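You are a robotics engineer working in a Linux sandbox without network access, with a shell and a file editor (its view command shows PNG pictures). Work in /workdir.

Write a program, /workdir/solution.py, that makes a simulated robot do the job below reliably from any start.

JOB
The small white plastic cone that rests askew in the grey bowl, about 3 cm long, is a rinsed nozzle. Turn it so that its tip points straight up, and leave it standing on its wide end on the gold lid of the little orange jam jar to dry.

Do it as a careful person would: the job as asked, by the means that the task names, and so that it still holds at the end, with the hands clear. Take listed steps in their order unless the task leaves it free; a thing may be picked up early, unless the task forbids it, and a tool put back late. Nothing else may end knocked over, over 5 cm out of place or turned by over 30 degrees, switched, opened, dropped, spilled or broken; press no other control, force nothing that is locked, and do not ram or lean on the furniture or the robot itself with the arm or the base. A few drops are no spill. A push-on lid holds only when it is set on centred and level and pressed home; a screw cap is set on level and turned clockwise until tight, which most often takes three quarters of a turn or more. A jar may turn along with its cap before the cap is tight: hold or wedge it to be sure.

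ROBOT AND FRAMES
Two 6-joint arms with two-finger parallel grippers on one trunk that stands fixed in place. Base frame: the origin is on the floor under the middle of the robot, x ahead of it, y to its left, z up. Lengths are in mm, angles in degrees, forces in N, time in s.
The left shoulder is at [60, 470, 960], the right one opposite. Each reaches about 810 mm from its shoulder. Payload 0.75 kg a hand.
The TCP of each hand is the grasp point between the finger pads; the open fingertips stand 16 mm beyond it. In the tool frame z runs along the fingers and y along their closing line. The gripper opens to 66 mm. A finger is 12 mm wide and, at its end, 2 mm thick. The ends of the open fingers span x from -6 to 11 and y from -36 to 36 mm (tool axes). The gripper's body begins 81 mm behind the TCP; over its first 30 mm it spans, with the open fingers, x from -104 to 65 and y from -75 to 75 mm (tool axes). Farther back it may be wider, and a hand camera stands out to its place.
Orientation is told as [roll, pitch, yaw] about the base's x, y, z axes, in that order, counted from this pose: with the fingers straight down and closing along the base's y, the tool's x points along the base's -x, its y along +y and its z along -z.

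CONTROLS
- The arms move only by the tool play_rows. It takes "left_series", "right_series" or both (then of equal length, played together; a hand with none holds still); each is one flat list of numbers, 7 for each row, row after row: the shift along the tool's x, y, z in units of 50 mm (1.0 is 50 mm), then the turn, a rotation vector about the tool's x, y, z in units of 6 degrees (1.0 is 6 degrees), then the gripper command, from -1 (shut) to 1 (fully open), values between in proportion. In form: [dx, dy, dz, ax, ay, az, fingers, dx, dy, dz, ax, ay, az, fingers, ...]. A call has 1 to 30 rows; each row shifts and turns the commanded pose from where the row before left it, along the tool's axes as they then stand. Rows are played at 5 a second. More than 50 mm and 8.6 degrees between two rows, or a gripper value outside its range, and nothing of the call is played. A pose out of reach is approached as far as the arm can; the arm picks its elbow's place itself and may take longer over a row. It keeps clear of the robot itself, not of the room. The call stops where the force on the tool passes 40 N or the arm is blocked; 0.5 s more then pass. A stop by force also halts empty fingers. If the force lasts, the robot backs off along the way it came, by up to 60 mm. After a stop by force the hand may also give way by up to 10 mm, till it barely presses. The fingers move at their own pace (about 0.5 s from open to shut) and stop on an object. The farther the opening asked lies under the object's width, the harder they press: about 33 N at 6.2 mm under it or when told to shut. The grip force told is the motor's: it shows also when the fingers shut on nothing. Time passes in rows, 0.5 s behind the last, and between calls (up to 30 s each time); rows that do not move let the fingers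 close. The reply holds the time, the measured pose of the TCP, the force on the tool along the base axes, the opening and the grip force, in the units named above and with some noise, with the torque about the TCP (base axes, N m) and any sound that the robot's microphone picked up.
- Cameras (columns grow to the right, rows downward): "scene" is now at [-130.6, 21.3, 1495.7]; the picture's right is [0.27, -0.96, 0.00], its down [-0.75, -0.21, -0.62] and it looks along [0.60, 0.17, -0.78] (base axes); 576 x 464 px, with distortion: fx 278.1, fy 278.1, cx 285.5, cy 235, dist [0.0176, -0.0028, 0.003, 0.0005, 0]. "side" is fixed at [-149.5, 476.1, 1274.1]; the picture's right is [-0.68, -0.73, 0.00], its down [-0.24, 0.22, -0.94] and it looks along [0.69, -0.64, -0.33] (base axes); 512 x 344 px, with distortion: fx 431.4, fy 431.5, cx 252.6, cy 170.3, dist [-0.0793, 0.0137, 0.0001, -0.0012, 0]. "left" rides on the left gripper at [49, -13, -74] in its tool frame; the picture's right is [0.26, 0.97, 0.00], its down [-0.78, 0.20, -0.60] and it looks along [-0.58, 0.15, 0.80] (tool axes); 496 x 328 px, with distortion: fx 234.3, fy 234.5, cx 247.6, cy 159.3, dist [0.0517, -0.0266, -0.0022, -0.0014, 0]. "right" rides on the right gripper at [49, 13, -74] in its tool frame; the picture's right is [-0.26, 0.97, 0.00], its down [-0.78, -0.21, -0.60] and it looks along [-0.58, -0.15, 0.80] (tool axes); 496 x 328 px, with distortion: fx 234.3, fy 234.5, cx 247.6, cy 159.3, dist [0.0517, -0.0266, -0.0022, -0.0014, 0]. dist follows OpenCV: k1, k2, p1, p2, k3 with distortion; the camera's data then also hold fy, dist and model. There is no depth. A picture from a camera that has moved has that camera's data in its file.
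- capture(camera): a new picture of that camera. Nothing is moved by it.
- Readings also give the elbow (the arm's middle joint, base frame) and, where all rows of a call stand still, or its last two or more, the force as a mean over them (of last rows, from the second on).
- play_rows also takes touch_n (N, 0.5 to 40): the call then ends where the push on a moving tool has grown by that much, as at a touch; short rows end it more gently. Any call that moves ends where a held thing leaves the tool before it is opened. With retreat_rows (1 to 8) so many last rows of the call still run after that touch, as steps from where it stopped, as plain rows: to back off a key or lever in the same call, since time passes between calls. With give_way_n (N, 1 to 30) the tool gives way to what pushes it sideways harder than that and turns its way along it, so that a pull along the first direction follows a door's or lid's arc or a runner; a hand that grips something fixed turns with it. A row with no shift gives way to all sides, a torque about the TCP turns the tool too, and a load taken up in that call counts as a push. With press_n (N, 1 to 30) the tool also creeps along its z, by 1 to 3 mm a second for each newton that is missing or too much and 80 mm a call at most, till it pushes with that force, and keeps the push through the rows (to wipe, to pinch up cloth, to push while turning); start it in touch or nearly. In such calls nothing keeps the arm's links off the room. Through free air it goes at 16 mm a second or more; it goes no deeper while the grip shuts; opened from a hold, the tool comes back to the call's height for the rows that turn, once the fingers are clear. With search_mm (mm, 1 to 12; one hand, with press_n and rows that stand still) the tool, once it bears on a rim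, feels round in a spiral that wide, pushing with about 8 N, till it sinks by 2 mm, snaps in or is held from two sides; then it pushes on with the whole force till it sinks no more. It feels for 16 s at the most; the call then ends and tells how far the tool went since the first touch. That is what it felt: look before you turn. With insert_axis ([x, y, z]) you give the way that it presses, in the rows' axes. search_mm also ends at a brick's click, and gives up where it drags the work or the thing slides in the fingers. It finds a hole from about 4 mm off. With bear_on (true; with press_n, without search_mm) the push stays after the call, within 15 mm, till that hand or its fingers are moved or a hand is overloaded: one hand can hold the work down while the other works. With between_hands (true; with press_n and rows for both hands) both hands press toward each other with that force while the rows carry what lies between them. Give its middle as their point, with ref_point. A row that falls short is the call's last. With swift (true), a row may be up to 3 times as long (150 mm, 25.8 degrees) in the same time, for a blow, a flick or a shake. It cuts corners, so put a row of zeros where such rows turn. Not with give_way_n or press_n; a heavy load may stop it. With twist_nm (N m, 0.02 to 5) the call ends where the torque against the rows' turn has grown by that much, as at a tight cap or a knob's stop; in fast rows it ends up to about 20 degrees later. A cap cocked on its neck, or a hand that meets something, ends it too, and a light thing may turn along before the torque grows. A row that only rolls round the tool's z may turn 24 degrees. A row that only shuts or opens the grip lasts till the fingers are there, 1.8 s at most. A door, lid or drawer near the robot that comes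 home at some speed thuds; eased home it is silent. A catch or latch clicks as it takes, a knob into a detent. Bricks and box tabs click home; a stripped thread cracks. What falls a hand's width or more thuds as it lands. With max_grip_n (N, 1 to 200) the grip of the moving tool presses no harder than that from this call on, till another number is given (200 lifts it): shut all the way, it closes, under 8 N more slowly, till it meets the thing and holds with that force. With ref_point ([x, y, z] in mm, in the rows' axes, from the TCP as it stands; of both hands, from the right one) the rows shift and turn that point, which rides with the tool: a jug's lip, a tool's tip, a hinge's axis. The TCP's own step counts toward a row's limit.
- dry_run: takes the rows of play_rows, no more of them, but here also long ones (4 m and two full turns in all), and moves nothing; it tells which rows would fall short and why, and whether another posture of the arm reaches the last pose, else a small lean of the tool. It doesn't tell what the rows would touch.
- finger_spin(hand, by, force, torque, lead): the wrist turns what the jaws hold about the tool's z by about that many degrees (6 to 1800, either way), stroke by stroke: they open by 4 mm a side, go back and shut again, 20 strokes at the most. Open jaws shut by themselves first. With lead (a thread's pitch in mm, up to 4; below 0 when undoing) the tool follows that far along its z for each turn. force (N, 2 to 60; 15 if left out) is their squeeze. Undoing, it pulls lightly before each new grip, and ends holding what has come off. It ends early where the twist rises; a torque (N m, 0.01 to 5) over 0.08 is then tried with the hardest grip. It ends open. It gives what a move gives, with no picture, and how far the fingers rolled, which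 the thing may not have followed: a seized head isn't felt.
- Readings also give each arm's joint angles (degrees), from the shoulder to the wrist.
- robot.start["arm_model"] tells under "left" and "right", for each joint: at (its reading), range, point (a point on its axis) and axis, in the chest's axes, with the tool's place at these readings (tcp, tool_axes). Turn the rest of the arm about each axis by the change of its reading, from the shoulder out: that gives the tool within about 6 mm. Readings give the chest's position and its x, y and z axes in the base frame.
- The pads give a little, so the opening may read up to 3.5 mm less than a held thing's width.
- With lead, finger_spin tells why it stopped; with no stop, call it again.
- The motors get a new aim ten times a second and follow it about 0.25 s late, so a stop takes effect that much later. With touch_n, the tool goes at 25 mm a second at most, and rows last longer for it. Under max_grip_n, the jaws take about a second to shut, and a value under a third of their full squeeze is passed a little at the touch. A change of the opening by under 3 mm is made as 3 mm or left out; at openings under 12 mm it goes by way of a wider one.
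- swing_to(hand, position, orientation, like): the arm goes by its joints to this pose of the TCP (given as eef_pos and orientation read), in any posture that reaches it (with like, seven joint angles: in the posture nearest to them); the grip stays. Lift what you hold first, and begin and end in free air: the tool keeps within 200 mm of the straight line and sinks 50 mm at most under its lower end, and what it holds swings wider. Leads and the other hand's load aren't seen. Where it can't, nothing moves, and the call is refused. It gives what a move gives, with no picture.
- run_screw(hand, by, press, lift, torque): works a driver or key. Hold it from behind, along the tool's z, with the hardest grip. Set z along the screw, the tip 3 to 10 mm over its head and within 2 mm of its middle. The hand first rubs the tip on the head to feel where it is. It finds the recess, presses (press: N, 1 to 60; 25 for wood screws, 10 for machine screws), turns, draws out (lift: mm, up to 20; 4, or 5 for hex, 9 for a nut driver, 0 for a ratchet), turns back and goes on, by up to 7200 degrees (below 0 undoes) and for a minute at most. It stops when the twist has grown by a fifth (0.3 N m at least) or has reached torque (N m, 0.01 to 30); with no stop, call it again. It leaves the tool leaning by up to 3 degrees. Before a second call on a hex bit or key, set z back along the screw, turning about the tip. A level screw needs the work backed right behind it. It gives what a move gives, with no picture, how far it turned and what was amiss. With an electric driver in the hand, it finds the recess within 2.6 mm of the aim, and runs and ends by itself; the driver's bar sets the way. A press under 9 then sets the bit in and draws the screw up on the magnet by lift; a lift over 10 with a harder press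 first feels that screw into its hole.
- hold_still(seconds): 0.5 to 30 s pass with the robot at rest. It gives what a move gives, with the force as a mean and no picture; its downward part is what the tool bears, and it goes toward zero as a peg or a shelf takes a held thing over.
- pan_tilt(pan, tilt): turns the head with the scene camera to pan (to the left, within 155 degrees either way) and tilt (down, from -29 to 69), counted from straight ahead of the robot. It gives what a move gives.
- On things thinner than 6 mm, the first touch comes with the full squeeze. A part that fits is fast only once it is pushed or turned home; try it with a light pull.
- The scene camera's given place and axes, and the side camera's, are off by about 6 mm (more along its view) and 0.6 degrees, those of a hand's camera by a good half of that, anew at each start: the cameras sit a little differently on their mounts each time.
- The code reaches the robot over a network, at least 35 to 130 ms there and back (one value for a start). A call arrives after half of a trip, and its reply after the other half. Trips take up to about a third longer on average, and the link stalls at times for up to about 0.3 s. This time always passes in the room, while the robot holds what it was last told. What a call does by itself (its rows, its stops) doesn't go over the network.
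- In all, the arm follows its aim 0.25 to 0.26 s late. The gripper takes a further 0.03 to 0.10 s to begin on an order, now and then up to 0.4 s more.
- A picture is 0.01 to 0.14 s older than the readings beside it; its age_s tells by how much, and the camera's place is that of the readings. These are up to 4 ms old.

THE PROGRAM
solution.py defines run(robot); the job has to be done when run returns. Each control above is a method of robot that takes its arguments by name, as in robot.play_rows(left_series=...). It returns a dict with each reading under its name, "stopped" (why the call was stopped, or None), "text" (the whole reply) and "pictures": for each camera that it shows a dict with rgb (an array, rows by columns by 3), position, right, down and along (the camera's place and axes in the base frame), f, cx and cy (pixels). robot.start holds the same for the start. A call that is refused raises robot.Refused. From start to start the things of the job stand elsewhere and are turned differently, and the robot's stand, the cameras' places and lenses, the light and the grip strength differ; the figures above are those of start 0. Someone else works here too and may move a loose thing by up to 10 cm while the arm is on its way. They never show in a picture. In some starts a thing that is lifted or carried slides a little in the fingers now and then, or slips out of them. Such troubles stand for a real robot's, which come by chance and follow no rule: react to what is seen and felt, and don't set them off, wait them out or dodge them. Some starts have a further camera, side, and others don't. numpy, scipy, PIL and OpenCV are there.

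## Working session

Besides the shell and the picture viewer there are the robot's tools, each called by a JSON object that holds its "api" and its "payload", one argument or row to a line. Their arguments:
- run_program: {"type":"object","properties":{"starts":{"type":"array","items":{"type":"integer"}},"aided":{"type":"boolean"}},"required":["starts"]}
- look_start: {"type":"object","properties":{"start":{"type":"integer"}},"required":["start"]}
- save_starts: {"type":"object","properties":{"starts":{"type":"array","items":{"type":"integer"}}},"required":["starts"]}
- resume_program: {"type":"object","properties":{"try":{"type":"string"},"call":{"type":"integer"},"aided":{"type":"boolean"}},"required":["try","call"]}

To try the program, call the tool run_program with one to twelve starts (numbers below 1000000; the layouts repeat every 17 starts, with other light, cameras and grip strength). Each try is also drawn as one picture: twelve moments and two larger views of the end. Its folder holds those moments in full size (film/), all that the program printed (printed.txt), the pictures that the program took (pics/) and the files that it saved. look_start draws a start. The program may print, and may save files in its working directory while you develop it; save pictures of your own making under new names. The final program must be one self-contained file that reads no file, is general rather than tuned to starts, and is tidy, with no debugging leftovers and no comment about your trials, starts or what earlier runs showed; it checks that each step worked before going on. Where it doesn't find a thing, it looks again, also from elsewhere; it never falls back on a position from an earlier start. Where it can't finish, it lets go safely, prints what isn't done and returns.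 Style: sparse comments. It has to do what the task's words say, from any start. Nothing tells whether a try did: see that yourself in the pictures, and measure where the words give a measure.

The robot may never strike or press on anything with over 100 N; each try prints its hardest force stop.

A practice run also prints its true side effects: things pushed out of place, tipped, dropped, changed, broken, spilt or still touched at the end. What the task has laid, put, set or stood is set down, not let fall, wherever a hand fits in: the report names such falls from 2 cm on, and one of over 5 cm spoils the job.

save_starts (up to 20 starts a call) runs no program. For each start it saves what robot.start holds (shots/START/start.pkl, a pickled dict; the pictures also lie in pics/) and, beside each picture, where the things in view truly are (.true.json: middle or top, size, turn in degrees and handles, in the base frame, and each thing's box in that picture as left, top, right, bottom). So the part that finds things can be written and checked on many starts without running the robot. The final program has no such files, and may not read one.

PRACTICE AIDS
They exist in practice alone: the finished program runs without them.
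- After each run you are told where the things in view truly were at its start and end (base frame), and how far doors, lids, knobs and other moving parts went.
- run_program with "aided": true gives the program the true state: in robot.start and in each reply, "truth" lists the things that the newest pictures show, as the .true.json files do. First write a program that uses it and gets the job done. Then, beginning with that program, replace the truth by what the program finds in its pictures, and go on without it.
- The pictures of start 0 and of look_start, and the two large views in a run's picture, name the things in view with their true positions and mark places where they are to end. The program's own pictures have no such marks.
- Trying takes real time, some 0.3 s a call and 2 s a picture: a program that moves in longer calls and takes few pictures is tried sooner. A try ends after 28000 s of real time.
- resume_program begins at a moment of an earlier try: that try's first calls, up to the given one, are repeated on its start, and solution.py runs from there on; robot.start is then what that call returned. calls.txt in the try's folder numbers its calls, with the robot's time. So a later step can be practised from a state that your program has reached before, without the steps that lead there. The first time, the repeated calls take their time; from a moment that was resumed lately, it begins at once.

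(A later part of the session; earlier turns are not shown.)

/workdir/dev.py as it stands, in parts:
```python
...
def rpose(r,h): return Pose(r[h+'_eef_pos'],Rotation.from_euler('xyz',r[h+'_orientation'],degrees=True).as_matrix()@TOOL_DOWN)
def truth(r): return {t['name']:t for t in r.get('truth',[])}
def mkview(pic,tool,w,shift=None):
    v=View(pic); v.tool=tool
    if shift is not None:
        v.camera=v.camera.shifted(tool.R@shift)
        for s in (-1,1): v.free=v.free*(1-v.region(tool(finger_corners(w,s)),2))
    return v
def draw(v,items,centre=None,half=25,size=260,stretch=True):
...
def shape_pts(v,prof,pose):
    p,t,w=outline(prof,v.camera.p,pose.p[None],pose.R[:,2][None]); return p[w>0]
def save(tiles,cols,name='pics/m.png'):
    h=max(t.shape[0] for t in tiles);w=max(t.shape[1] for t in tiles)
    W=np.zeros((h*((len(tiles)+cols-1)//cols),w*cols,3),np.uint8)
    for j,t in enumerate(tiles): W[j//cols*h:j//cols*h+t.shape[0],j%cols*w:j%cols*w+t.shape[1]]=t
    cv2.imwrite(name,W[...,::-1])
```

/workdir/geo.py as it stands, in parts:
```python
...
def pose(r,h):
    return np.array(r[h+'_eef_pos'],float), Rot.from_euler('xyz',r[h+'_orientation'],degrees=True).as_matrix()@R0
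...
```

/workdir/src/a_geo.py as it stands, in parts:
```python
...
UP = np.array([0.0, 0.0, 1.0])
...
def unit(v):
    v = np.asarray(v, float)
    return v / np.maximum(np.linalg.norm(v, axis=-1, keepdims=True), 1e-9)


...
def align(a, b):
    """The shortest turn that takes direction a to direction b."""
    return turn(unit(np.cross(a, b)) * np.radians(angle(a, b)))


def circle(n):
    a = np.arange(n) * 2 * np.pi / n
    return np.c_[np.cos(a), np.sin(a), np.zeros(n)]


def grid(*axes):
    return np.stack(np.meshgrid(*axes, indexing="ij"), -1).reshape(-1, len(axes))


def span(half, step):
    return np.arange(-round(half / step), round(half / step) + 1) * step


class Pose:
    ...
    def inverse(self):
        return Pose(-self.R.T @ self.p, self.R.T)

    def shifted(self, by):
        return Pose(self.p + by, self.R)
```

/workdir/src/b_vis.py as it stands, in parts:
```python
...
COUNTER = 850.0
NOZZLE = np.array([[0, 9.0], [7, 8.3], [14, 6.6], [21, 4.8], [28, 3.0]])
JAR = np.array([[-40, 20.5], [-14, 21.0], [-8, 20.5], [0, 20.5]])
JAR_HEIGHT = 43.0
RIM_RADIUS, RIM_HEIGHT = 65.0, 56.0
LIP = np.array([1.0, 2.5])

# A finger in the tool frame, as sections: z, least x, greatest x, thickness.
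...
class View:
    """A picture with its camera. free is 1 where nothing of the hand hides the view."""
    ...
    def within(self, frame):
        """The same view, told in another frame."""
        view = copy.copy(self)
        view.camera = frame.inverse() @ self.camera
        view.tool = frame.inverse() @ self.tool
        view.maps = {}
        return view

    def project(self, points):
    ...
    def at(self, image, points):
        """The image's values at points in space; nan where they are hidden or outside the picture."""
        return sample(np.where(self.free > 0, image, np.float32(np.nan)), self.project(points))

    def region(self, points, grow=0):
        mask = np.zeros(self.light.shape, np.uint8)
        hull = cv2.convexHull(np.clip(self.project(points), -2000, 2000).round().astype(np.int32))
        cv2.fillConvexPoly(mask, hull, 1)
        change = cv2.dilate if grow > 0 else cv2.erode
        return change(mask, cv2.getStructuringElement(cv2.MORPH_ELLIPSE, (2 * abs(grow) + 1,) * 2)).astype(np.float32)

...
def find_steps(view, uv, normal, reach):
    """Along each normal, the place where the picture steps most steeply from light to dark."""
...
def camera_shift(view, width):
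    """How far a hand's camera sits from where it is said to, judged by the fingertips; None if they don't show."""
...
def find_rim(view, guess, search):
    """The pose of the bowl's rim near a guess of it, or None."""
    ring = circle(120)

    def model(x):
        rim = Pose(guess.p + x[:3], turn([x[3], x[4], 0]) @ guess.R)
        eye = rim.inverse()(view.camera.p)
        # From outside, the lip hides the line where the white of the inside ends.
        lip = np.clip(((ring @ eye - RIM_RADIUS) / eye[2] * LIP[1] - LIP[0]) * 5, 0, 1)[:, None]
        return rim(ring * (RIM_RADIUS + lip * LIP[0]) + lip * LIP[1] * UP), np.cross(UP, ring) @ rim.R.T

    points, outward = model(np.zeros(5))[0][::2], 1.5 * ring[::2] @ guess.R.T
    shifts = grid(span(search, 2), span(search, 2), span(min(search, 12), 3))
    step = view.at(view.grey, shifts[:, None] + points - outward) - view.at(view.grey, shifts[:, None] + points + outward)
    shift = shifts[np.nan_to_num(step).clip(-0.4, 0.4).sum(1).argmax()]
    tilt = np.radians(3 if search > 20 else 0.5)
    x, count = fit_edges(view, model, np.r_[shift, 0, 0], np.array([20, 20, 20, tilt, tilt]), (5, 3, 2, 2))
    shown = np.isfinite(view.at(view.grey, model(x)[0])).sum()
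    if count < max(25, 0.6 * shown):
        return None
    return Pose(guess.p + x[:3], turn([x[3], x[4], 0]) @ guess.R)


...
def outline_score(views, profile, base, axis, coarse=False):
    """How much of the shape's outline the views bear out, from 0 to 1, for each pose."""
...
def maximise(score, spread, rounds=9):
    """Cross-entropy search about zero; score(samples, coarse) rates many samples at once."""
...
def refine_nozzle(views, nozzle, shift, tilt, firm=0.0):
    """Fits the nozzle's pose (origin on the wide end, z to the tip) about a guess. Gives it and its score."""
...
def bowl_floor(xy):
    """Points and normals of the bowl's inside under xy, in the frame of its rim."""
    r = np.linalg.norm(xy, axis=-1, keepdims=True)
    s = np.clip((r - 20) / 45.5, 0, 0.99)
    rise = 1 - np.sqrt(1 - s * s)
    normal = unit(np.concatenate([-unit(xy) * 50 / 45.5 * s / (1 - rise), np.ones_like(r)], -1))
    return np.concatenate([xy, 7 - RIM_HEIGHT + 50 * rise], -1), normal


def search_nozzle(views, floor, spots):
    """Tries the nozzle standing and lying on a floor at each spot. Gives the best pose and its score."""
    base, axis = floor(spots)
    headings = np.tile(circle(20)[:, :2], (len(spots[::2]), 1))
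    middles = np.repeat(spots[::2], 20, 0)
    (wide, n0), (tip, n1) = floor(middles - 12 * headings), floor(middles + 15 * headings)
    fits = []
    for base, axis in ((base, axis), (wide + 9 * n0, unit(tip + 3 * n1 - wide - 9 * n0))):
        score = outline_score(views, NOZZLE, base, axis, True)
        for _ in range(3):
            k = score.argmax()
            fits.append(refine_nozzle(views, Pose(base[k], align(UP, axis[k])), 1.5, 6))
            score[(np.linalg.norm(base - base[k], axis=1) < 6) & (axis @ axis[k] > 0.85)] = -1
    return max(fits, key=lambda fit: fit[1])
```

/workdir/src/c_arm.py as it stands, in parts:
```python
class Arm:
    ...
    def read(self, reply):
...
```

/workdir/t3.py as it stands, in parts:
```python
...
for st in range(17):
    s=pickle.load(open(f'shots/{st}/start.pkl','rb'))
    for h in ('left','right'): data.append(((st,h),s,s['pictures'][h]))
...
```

View /workdir/pics/m.png

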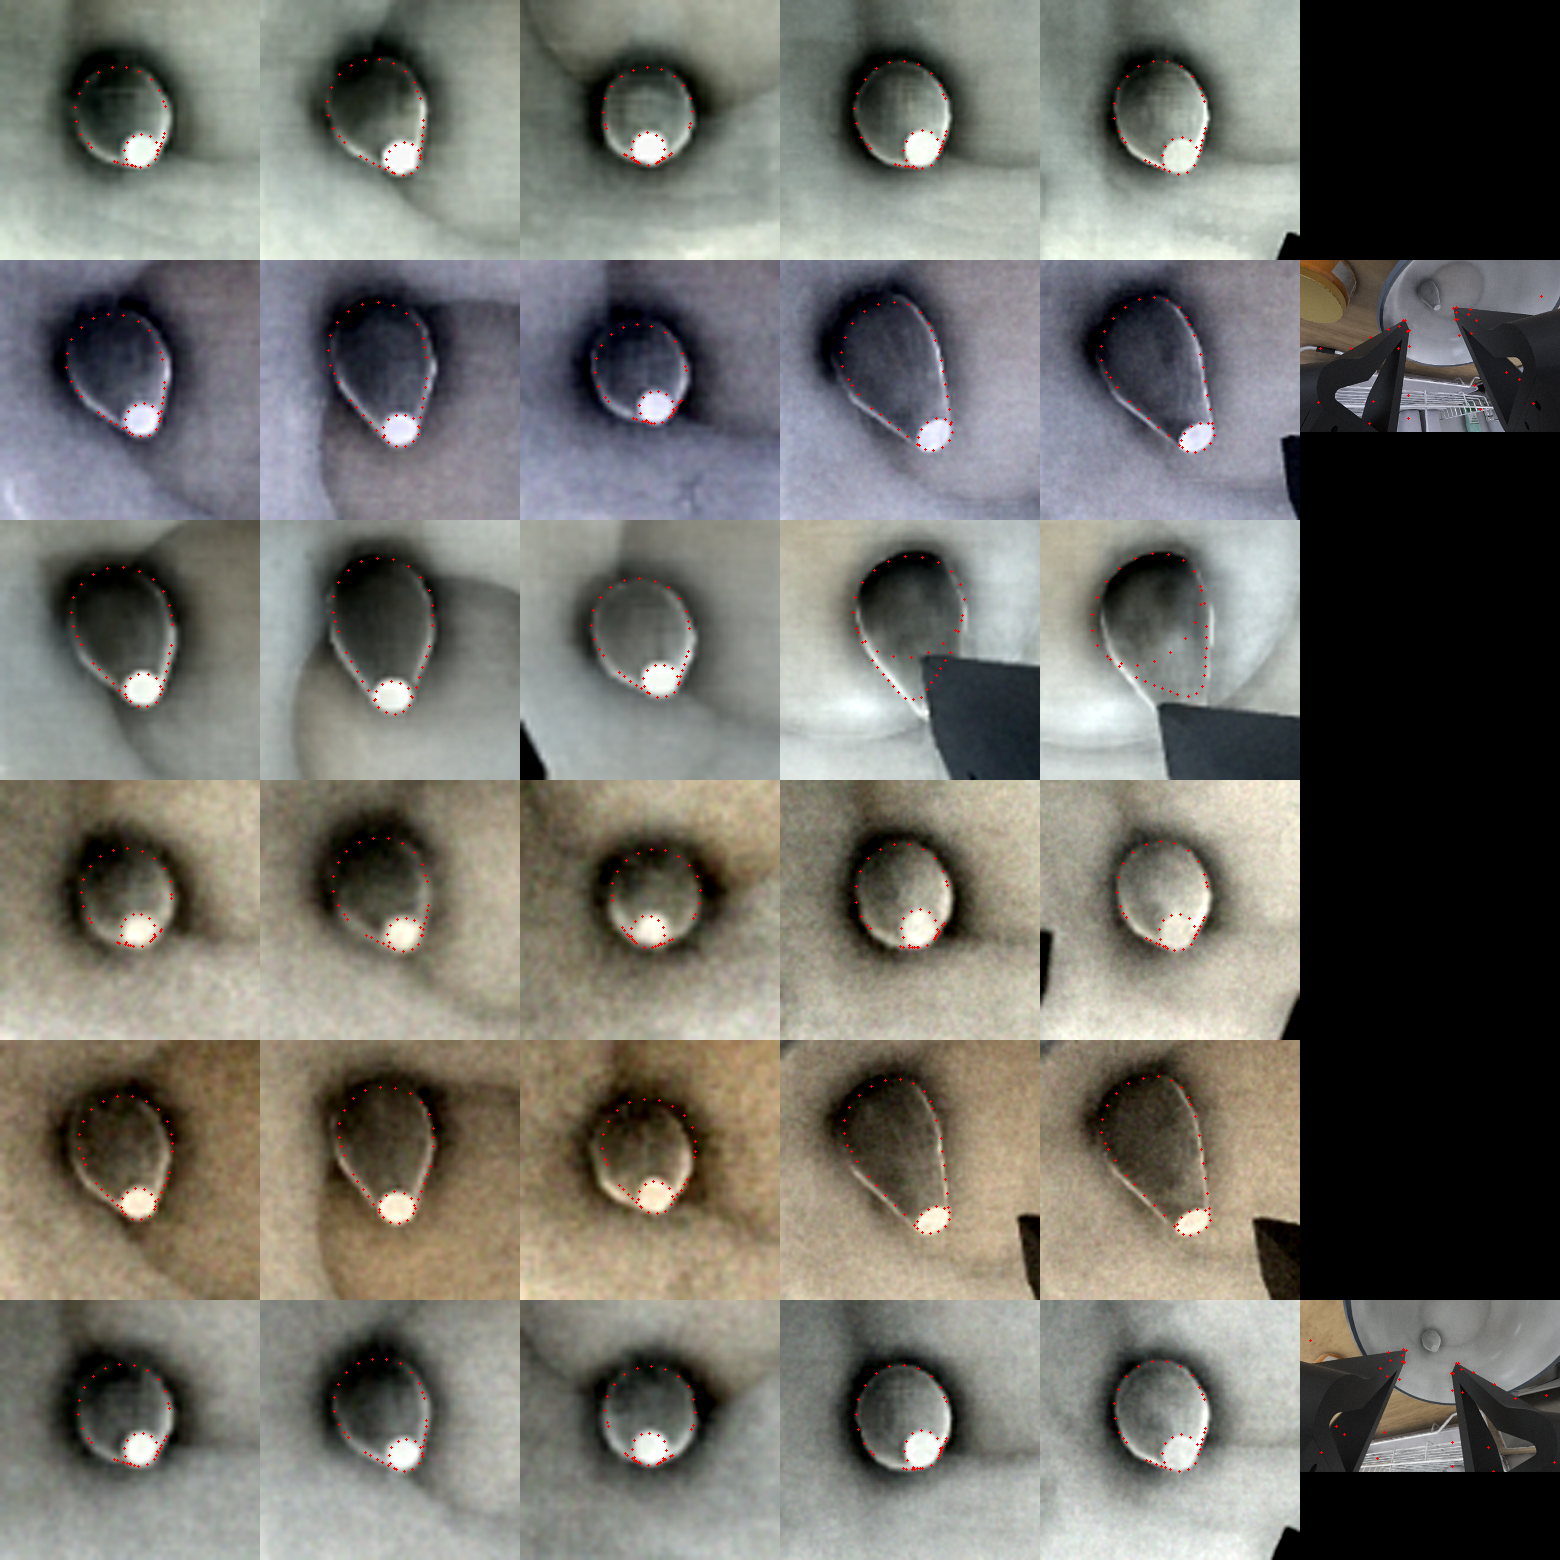

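```bash
cd /workdir; cat > t6.py <<'EOF'
from dev import *
import dev
S=[];RAW=[]
for st in (1,3,4,9,12,15):
    s,h,log=pickle.load(open(f'runs/003_start{st}/log.pkl','rb'))
    b=np.array(truth(s)['bowl']['centre'])+[0,0,27]
    shift=camera_shift(mkview(log[2][3]['pictures'][h],rpose(log[2][2],h),0),66)
    V=[];rim=None
    for k in range(10):
        if st==4 and k in (4,7,8,9): continue
        r=log[k][2]; v=mkview(log[k][3]['pictures'][h],rpose(r,h),r[h+'_gripper_width'],shift)
        rim=find_rim(v,Pose(b),30) if k<8 else find_rim(v,rim,8)
        RAW.append((v,rim))
        v=v.within(rim); v.free=v.free*v.region(circle(40)*RIM_RADIUS,-4)
        if k in (1,2,3,4,5,7,9): V.append(v)
    S.append(V)
n0=Pose([7.8,-28.5,-48],align(UP,[-.11,.25,.96]))
for prof in ([[0,9],[7,8.3],[14,6.6],[21,4.8],[28,3]],[[0,9],[5,9],[28,3]],[[0,9],[6.5,9],[28,3]],[[0,9],[8,9],[28,3]],[[0,9],[6.5,9],[28,2.7]],[[0,9],[6.5,9],[28,3.3]],[[0,9],[3.5,9],[28,3]],[[0,9],[9.5,9],[28,3]]):
    dev.NOZZLE=np.array(prof,float)
    F=[refine_nozzle(V,n0,1,3) for V in S]
    print(prof,'%.3f'%np.mean([f[1] for f in F]),np.mean([f[0](14*UP) for f in F],0),np.std([f[0](14*UP) for f in F],0),np.degrees(np.mean([f[0].R[:2,2] for f in F],0)),np.degrees(np.std([f[0].R[:2,2] for f in F],0)))
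# rim residual against view steepness
X=[]
for v,rim in RAW:
    ring=circle(120); P=rim(ring*65); uv=v.project(P); t=unit(v.project(P+.1*np.cross(UP,ring)@rim.R.T)-uv); nr=np.c_[-t[:,1],t[:,0]]
    f,ok=find_steps(v,uv,nr,6); eye=rim.inverse()(v.camera.p)
    per=np.sum((v.project(rim(ring*66))-uv)*nr,1)
    X+=list(np.c_[(ring@eye-65)/eye[2],np.sum((f-uv)*nr,1)/per][ok])
X=np.array(X)
for lo in np.arange(-2,1.3,.2):
    m=(X[:,0]>lo)&(X[:,0]<lo+.2)
    if m.sum()>5: print('%.1f n%d %.2f'%(lo+.1,m.sum(),np.median(X[m,1])),end=' | ')
# bowl's outer shape
s,h,log=pickle.load(open(f'runs/003_start3/log.pkl','rb'))
tiles=[]
for st,k in ((3,-3),(4,-3),(12,-3)):
    s,h,log=pickle.load(open(f'runs/003_start{st}/log.pkl','rb'))
    r=log[k][2]; v=mkview(log[k][3]['pictures'][h],rpose(r,h),66)
    b=np.array(truth(log[k][3])['bowl']['centre'])+[0,0,27]
    rim=find_rim(v,Pose(b),30) or Pose(b)
    xy=np.vstack([circle(60)[:,:2]*r for r in (30,40,48,55,60,63)])
    tiles.append(draw(v,[(rim(bowl_floor(xy)[0]),(255,0,0)),(rim(circle(60)*65),(0,255,0))],rim.p-20*UP,95,520,False))
save(tiles,3)
EOF
python3 t6.py
```

```text
[[0, 9], [7, 8.3], [14, 6.6], [21, 4.8], [28, 3]] 0.666 [  6.2 -24.8 -34.2] [0.6 0.2 0.5] [-7. 13.] [1.6 0.8]
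[[0, 9], [5, 9], [28, 3]] 0.676 [  6.2 -24.9 -34.3] [0.6 0.2 0.4] [-7.1 13.3] [1.5 0.6]
[[0, 9], [6.5, 9], [28, 3]] 0.693 [  6.2 -25.1 -34.8] [0.6 0.2 0.2] [-5.9 14. ] [0.5 0.3]
[[0, 9], [8, 9], [28, 3]] 0.703 [  6.3 -25.2 -35.1] [0.6 0.2 0.2] [-5.8 14.3] [0.5 0.5]
[[0, 9], [6.5, 9], [28, 2.7]] 0.682 [  6.2 -25.  -34.5] [0.6 0.2 0.3] [-6.1 14. ] [0.7 0.2]
[[0, 9], [6.5, 9], [28, 3.3]] 0.681 [  6.3 -25.2 -35.1] [0.6 0.2 0.2] [-5.8 14.1] [0.5 0.4]
[[0, 9], [3.5, 9], [28, 3]] 0.663 [  6.2 -24.9 -34.2] [0.6 0.2 0.7] [-7.  13.2] [1.7 0.8]
[[0, 9], [9.5, 9], [28, 3]] 0.700 [  6.4 -25.3 -35.4] [0.7 0.1 0.4] [-5.3 14. ] [0.2 0.7]
-1.9 n39 -0.04 | -1.7 n166 -0.21 | -1.5 n171 -0.09 | -1.3 n178 0.02 | -1.1 n211 0.00 | -0.9 n762 0.01 | -0.7 n463 0.03 | -0.5 n444 0.01 | -0.3 n456 0.01 | -0.1 n635 0.00 | 0.1 n791 -0.00 | 0.3 n188 -0.16 | 0.5 n182 -0.23 | 0.7 n95 -0.46 | 
```

View /workdir/pics/m.png

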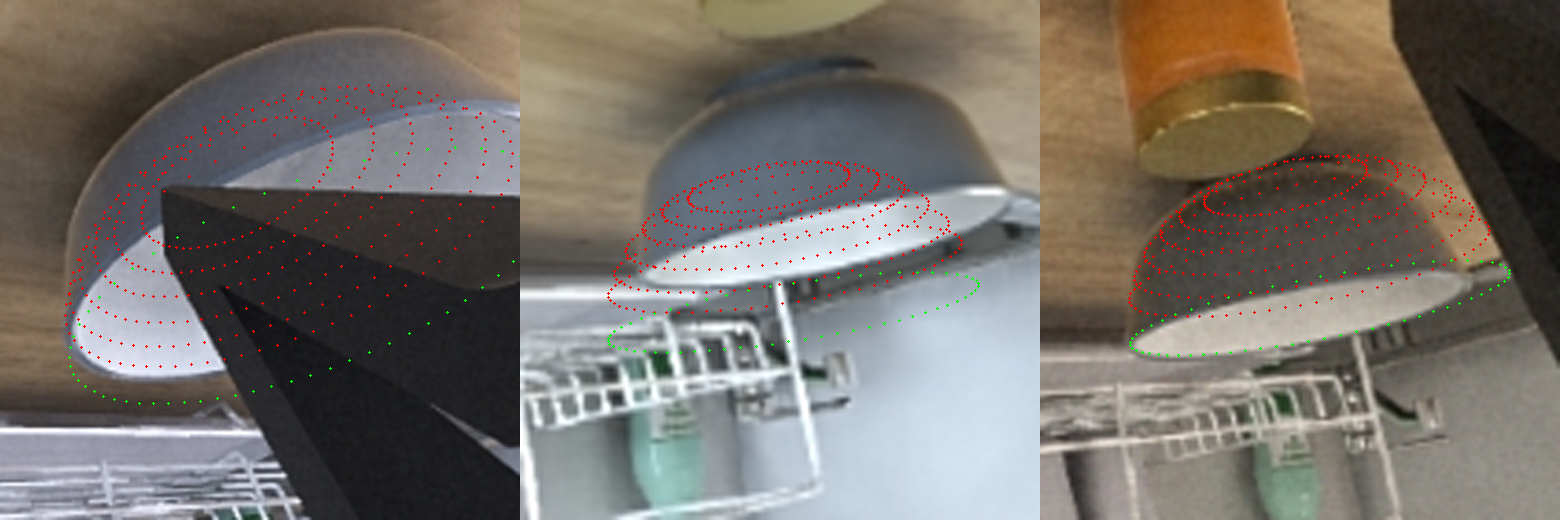

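```bash
cd /workdir; python3 - <<'EOF'
import re
s=open('src/b_vis.py').read()
s=s.replace('''NOZZLE = np.array([[0, 9.0], [7, 8.3], [14, 6.6], [21, 4.8], [28, 3.0]])
JAR = np.array([[-40, 20.5], [-14, 21.0], [-8, 20.5], [0, 20.5]])
JAR_HEIGHT = 43.0
RIM_RADIUS, RIM_HEIGHT = 65.0, 56.0
LIP = np.array([1.0, 2.5])
''','''NOZZLE = np.array([[0, 9.0], [8, 9.0], [28, 3.0]])
JAR = np.array([[-41, 21.0], [0, 20.5]])
BOWL_INSIDE = np.array([[-51, 0], [-51, 21], [-46, 38.5], [-39.5, 48], [-30, 55], [-16, 60], [0, 65]])
JAR_HEIGHT, RIM_HEIGHT, RIM_RADIUS = 43.0, 58.0, 65.0
''')
a=s.index("        eye = rim.inverse()(view.camera.p)\n"); b=s.index("    points, outward = model")
s=s[:a]+"        return rim(ring * RIM_RADIUS), np.cross(UP, ring) @ rim.R.T\n\n"+s[b:]
a=s.index("    s = np.clip((r - 20) / 45.5"); b=s.index("def search_nozzle")
s=s[:a]+'''    inner, outer = (np.interp(r + d, BOWL_INSIDE[:, 1], BOWL_INSIDE[:, 0]) for d in (-8, 8))
    normal = unit(np.concatenate([-unit(xy) * (outer - inner) / 16, np.ones_like(r)], -1))
    return np.concatenate([xy, (inner + outer) / 2], -1), normal


'''+s[b:]
s+='''

def mean_seen(values, least=0.3):
    """Mean over the last axis of what is not nan; nan where too little of it is seen."""
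    count = np.isfinite(values).sum(-1)
    return np.where(count >= least * values.shape[-1], np.nansum(values, -1) / np.maximum(count, 1), np.nan)


def rate_lids(view, places):
    """How well each place suits the jar's lid: a gold disc, with the orange jar below it."""
    toward = unit((view.camera.p - places) * [1, 1, 0])
    frame = np.stack([toward, np.cross(UP, toward), np.broadcast_to(UP, toward.shape)], 1)
    ring = circle(16)
    top = places[:, None] + np.vstack([ring * 17, ring[::2] * 9]) @ frame
    around = places[:, None] + ring[4:13] * 28 @ frame
    wall = places[:, None] + np.vstack([ring[[-3, -2, -1, 0, 1, 2, 3]] * 20 - UP * h for h in (13, 22, 32)]) @ frame
    gold = view.yellow - 1.3 * view.red
    lead = [mean_seen(view.at(m, top)) - mean_seen(view.at(m, around)) for m in (gold, view.yellow)]
    uneven = mean_seen(np.abs(view.at(gold, top) - mean_seen(view.at(gold, top))[:, None]))
    orange = np.sort(np.nan_to_num(view.at(view.red, wall), nan=-1))[:, -4] - mean_seen(view.at(view.red, top))
    return np.nan_to_num(np.minimum(*lead) - uneven + orange.clip(-0.15, 0.15), nan=-1)


def rate_bowls(view, places):
    """How well each place suits the bowl's rim: light and colourless inside, dark at the edge, wood beyond."""
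    ring = circle(24)
    inside = places[:, None] + np.vstack([ring * 56, ring[::2] * 40, ring[::4] * 20])
    edge = np.fmin(*(view.at(view.grey, places[:, None] + ring * r) for r in (67, 71)))
    step = mean_seen((view.at(view.grey, inside[:, :24]) - edge).clip(-0.3, 0.3), 0.8)
    warmth = view.yellow + view.red
    warm = view.at(warmth, inside)
    beyond = mean_seen(view.at(warmth, places[:, None] + ring * 100)) - mean_seen(warm)
    rough = mean_seen(np.abs(view.at(view.grey - cv2.GaussianBlur(view.grey, (0, 0), 2), inside[:, 24:])))
    uneven = mean_seen(np.abs(warm - mean_seen(warm)[:, None]))
    return np.nan_to_num(step + beyond.clip(-0.2, 0.2) - 2 * rough - uneven, nan=-1)


def refine_jar(view, lid, shift):
    """Fits the jar's outline about a guess of its lid's pose. Gives the pose and its score."""
    frame = align(UP, lid.p - view.camera.p)

    def score(x, coarse):
        return outline_score([view], JAR, lid.p + x @ frame.T, np.tile(lid.R[:, 2], (len(x), 1)), coarse)

    x, found = maximise(score, np.array([shift, shift, 2 * shift]), 8)
    return lid.shifted(frame @ x), found
'''
open('src/b_vis.py','w').write(s)
EOF
cat > t7.py <<'EOF'
from dev import *
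for st in range(17):
    s=pickle.load(open(f'shots/{st}/start.pkl','rb')); v=View(s['pictures']['scene'])
    T={t['name']:t for t in json.load(open(f'shots/{st}/pics/000_scene.true.json'))['things']}
    out=[st]; t=time.time()
    for name,z,f,stp in (('bowl',908,rate_bowls,5),('apricot jam jar',893,rate_lids,4)):
        P=grid(np.arange(200,720,stp),np.arange(-600,600,stp),[z]).astype(float); sc=f(v,P); k=sc.argmax()
        far=np.linalg.norm(P-P[k],axis=1)>60; k2=np.where(far,sc,-9).argmax()
        out+=[(P[k]-T[name]['centre'])[:2],'%.2f / %.2f'%(sc[k],sc[k2]),P[k2,:2].astype(int)]
    print(*out,'%.1fs'%(time.time()-t))
tiles=[]
for st,ks in ((1,(-3,-2)),(3,(-3,-2,-1)),(9,(-3,-1)),(15,(-3,-2,-1)),(4,(-3,)),(12,(-3,))):
    s,h,log=pickle.load(open(f'runs/003_start{st}/log.pkl','rb'))
    shift=camera_shift(mkview(log[2][3]['pictures'][h],rpose(log[2][2],h),0),66)
    for k in ks:
        r=log[k][2]; v=mkview(log[k][3]['pictures'][h],rpose(r,h),r[h+'_gripper_width'],shift)
        j=np.array(truth(log[k][3])['apricot jam jar']['centre'])+[0,0,21]
        P=j+grid(span(110,3),span(110,3),[-8,0,8]); sc=rate_lids(v,P); i=sc.argmax()
        lid,q=refine_jar(v,Pose(P[i]),3)
        print(st,k,P[i]-j,'%.2f / %.2f'%(sc[i],sc[np.linalg.norm(P-P[i],axis=1)>50].max()),lid.p-j,'%.2f'%q)
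        tiles.append(draw(v,[(shape_pts(v,JAR,lid),(0,0,255))],lid.p-15*UP,45,280,False))
save(tiles,6)
EOF
python3 t7.py
```

```text
0 [-10.  16.] 0.32 / 0.27 [265 595] [-7. 10.] 0.29 / 0.19 [ 404 -552] 0.6s
1 [-5.  1.] 0.42 / 0.21 [595 100] [-10.   2.] 0.27 / 0.16 [ 572 -116] 0.5s
2 [-5. -7.] 0.41 / 0.22 [ 420 -320] [-6. -3.] 0.30 / 0.17 [420 308] 0.5s
3 [10. -1.] 0.45 / 0.33 [ 210 -495] [7. 4.] 0.28 / 0.17 [ 432 -488] 0.5s
4 [ 5. -3.] 0.39 / 0.20 [ 380 -405] [ 3. -1.] 0.32 / 0.17 [552 252] 0.5s
5 [10. -6.] 0.42 / 0.33 [ 215 -455] [13. -6.] 0.23 / 0.16 [636 -88] 0.5s
6 [0. 0.] 0.38 / 0.28 [210 505] [ 0. -2.] 0.34 / 0.17 [532 356] 0.5s
7 [-5. -3.] 0.28 / 0.25 [ 425 -400] [-1.  4.] 0.32 / 0.16 [532 152] 0.5s
8 [5. 5.] 0.43 / 0.31 [200 475] [1. 1.] 0.29 / 0.16 [ 240 -420] 0.5s
9 [-5. -3.] 0.44 / 0.19 [610 120] [-8. -5.] 0.29 / 0.18 [ 344 -424] 0.5s
10 [-5.  4.] 0.44 / 0.18 [ 425 -490] [-6.  0.] 0.31 / 0.17 [520 200] 0.5s
11 [0. 0.] 0.39 / 0.20 [ 455 -385] [-5.  3.] 0.27 / 0.17 [ 360 -240] 0.5s
12 [-5.  3.] 0.45 / 0.32 [ 200 -490] [-8.  0.] 0.30 / 0.17 [ 616 -108] 0.5s
13 [-15.   7.] 0.26 / 0.26 [ 410 -390] [-12.  11.] 0.31 / 0.16 [444 456] 0.5s
14 [ 5. -2.] 0.42 / 0.22 [ 380 -455] [10. -6.] 0.26 / 0.16 [536 188] 0.5s
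15 [  0. -12.] 0.43 / 0.22 [560 115] [ -6. -12.] 0.31 / 0.17 [524 192] 0.5s
16 [ 5. 12.] 0.44 / 0.33 [ 210 -480] [6. 8.] 0.28 / 0.17 [ 568 -168] 0.5s
1 -3 [-3.  6.  0.] 0.36 / 0.15 [ 5.  -0.3 -3.3] 0.63
1 -2 [ 6.  0. -8.] 0.33 / 0.15 [ 6.2 -3.3 -7.2] 0.57
3 -3 [-12.  -6.   0.] 0.36 / 0.17 [ 2.9  1.3 -7.3] 0.60
3 -2 [-21.  -9.   8.] 0.34 / 0.17 [-2.8 -0.3 -1.7] 0.53
3 -1 [-9. -6.  0.] 0.36 / 0.16 [ 0.7  4.6 -6. ] 0.54
9 -3 [-9.  3.  8.] 0.33 / 0.16 [-2.2 -0.9  4.2] 0.47
9 -1 [ 6. -3.  0.] 0.39 / 0.16 [ 8.6 -6.4 -1.1] 0.41
15 -3 [ 6.  3. -8.] 0.36 / 0.10 [ 5.9  1.1 -7.2] 0.64
15 -2 [ 9.  3. -8.] 0.35 / 0.12 [ 3.1  1.3 -4.6] 0.55
15 -1 [-24. -15.   8.] 0.16 / 0.10 [-24.  -30.7 -14.7] 0.26
4 -3 [-12. -15.  -8.] 0.28 / 0.15 [ -3.9   1.1 -13.3] 0.70
12 -3 [-3. -6.  0.] 0.30 / 0.17 [ 4.2  2.7 -2. ] 0.61
```

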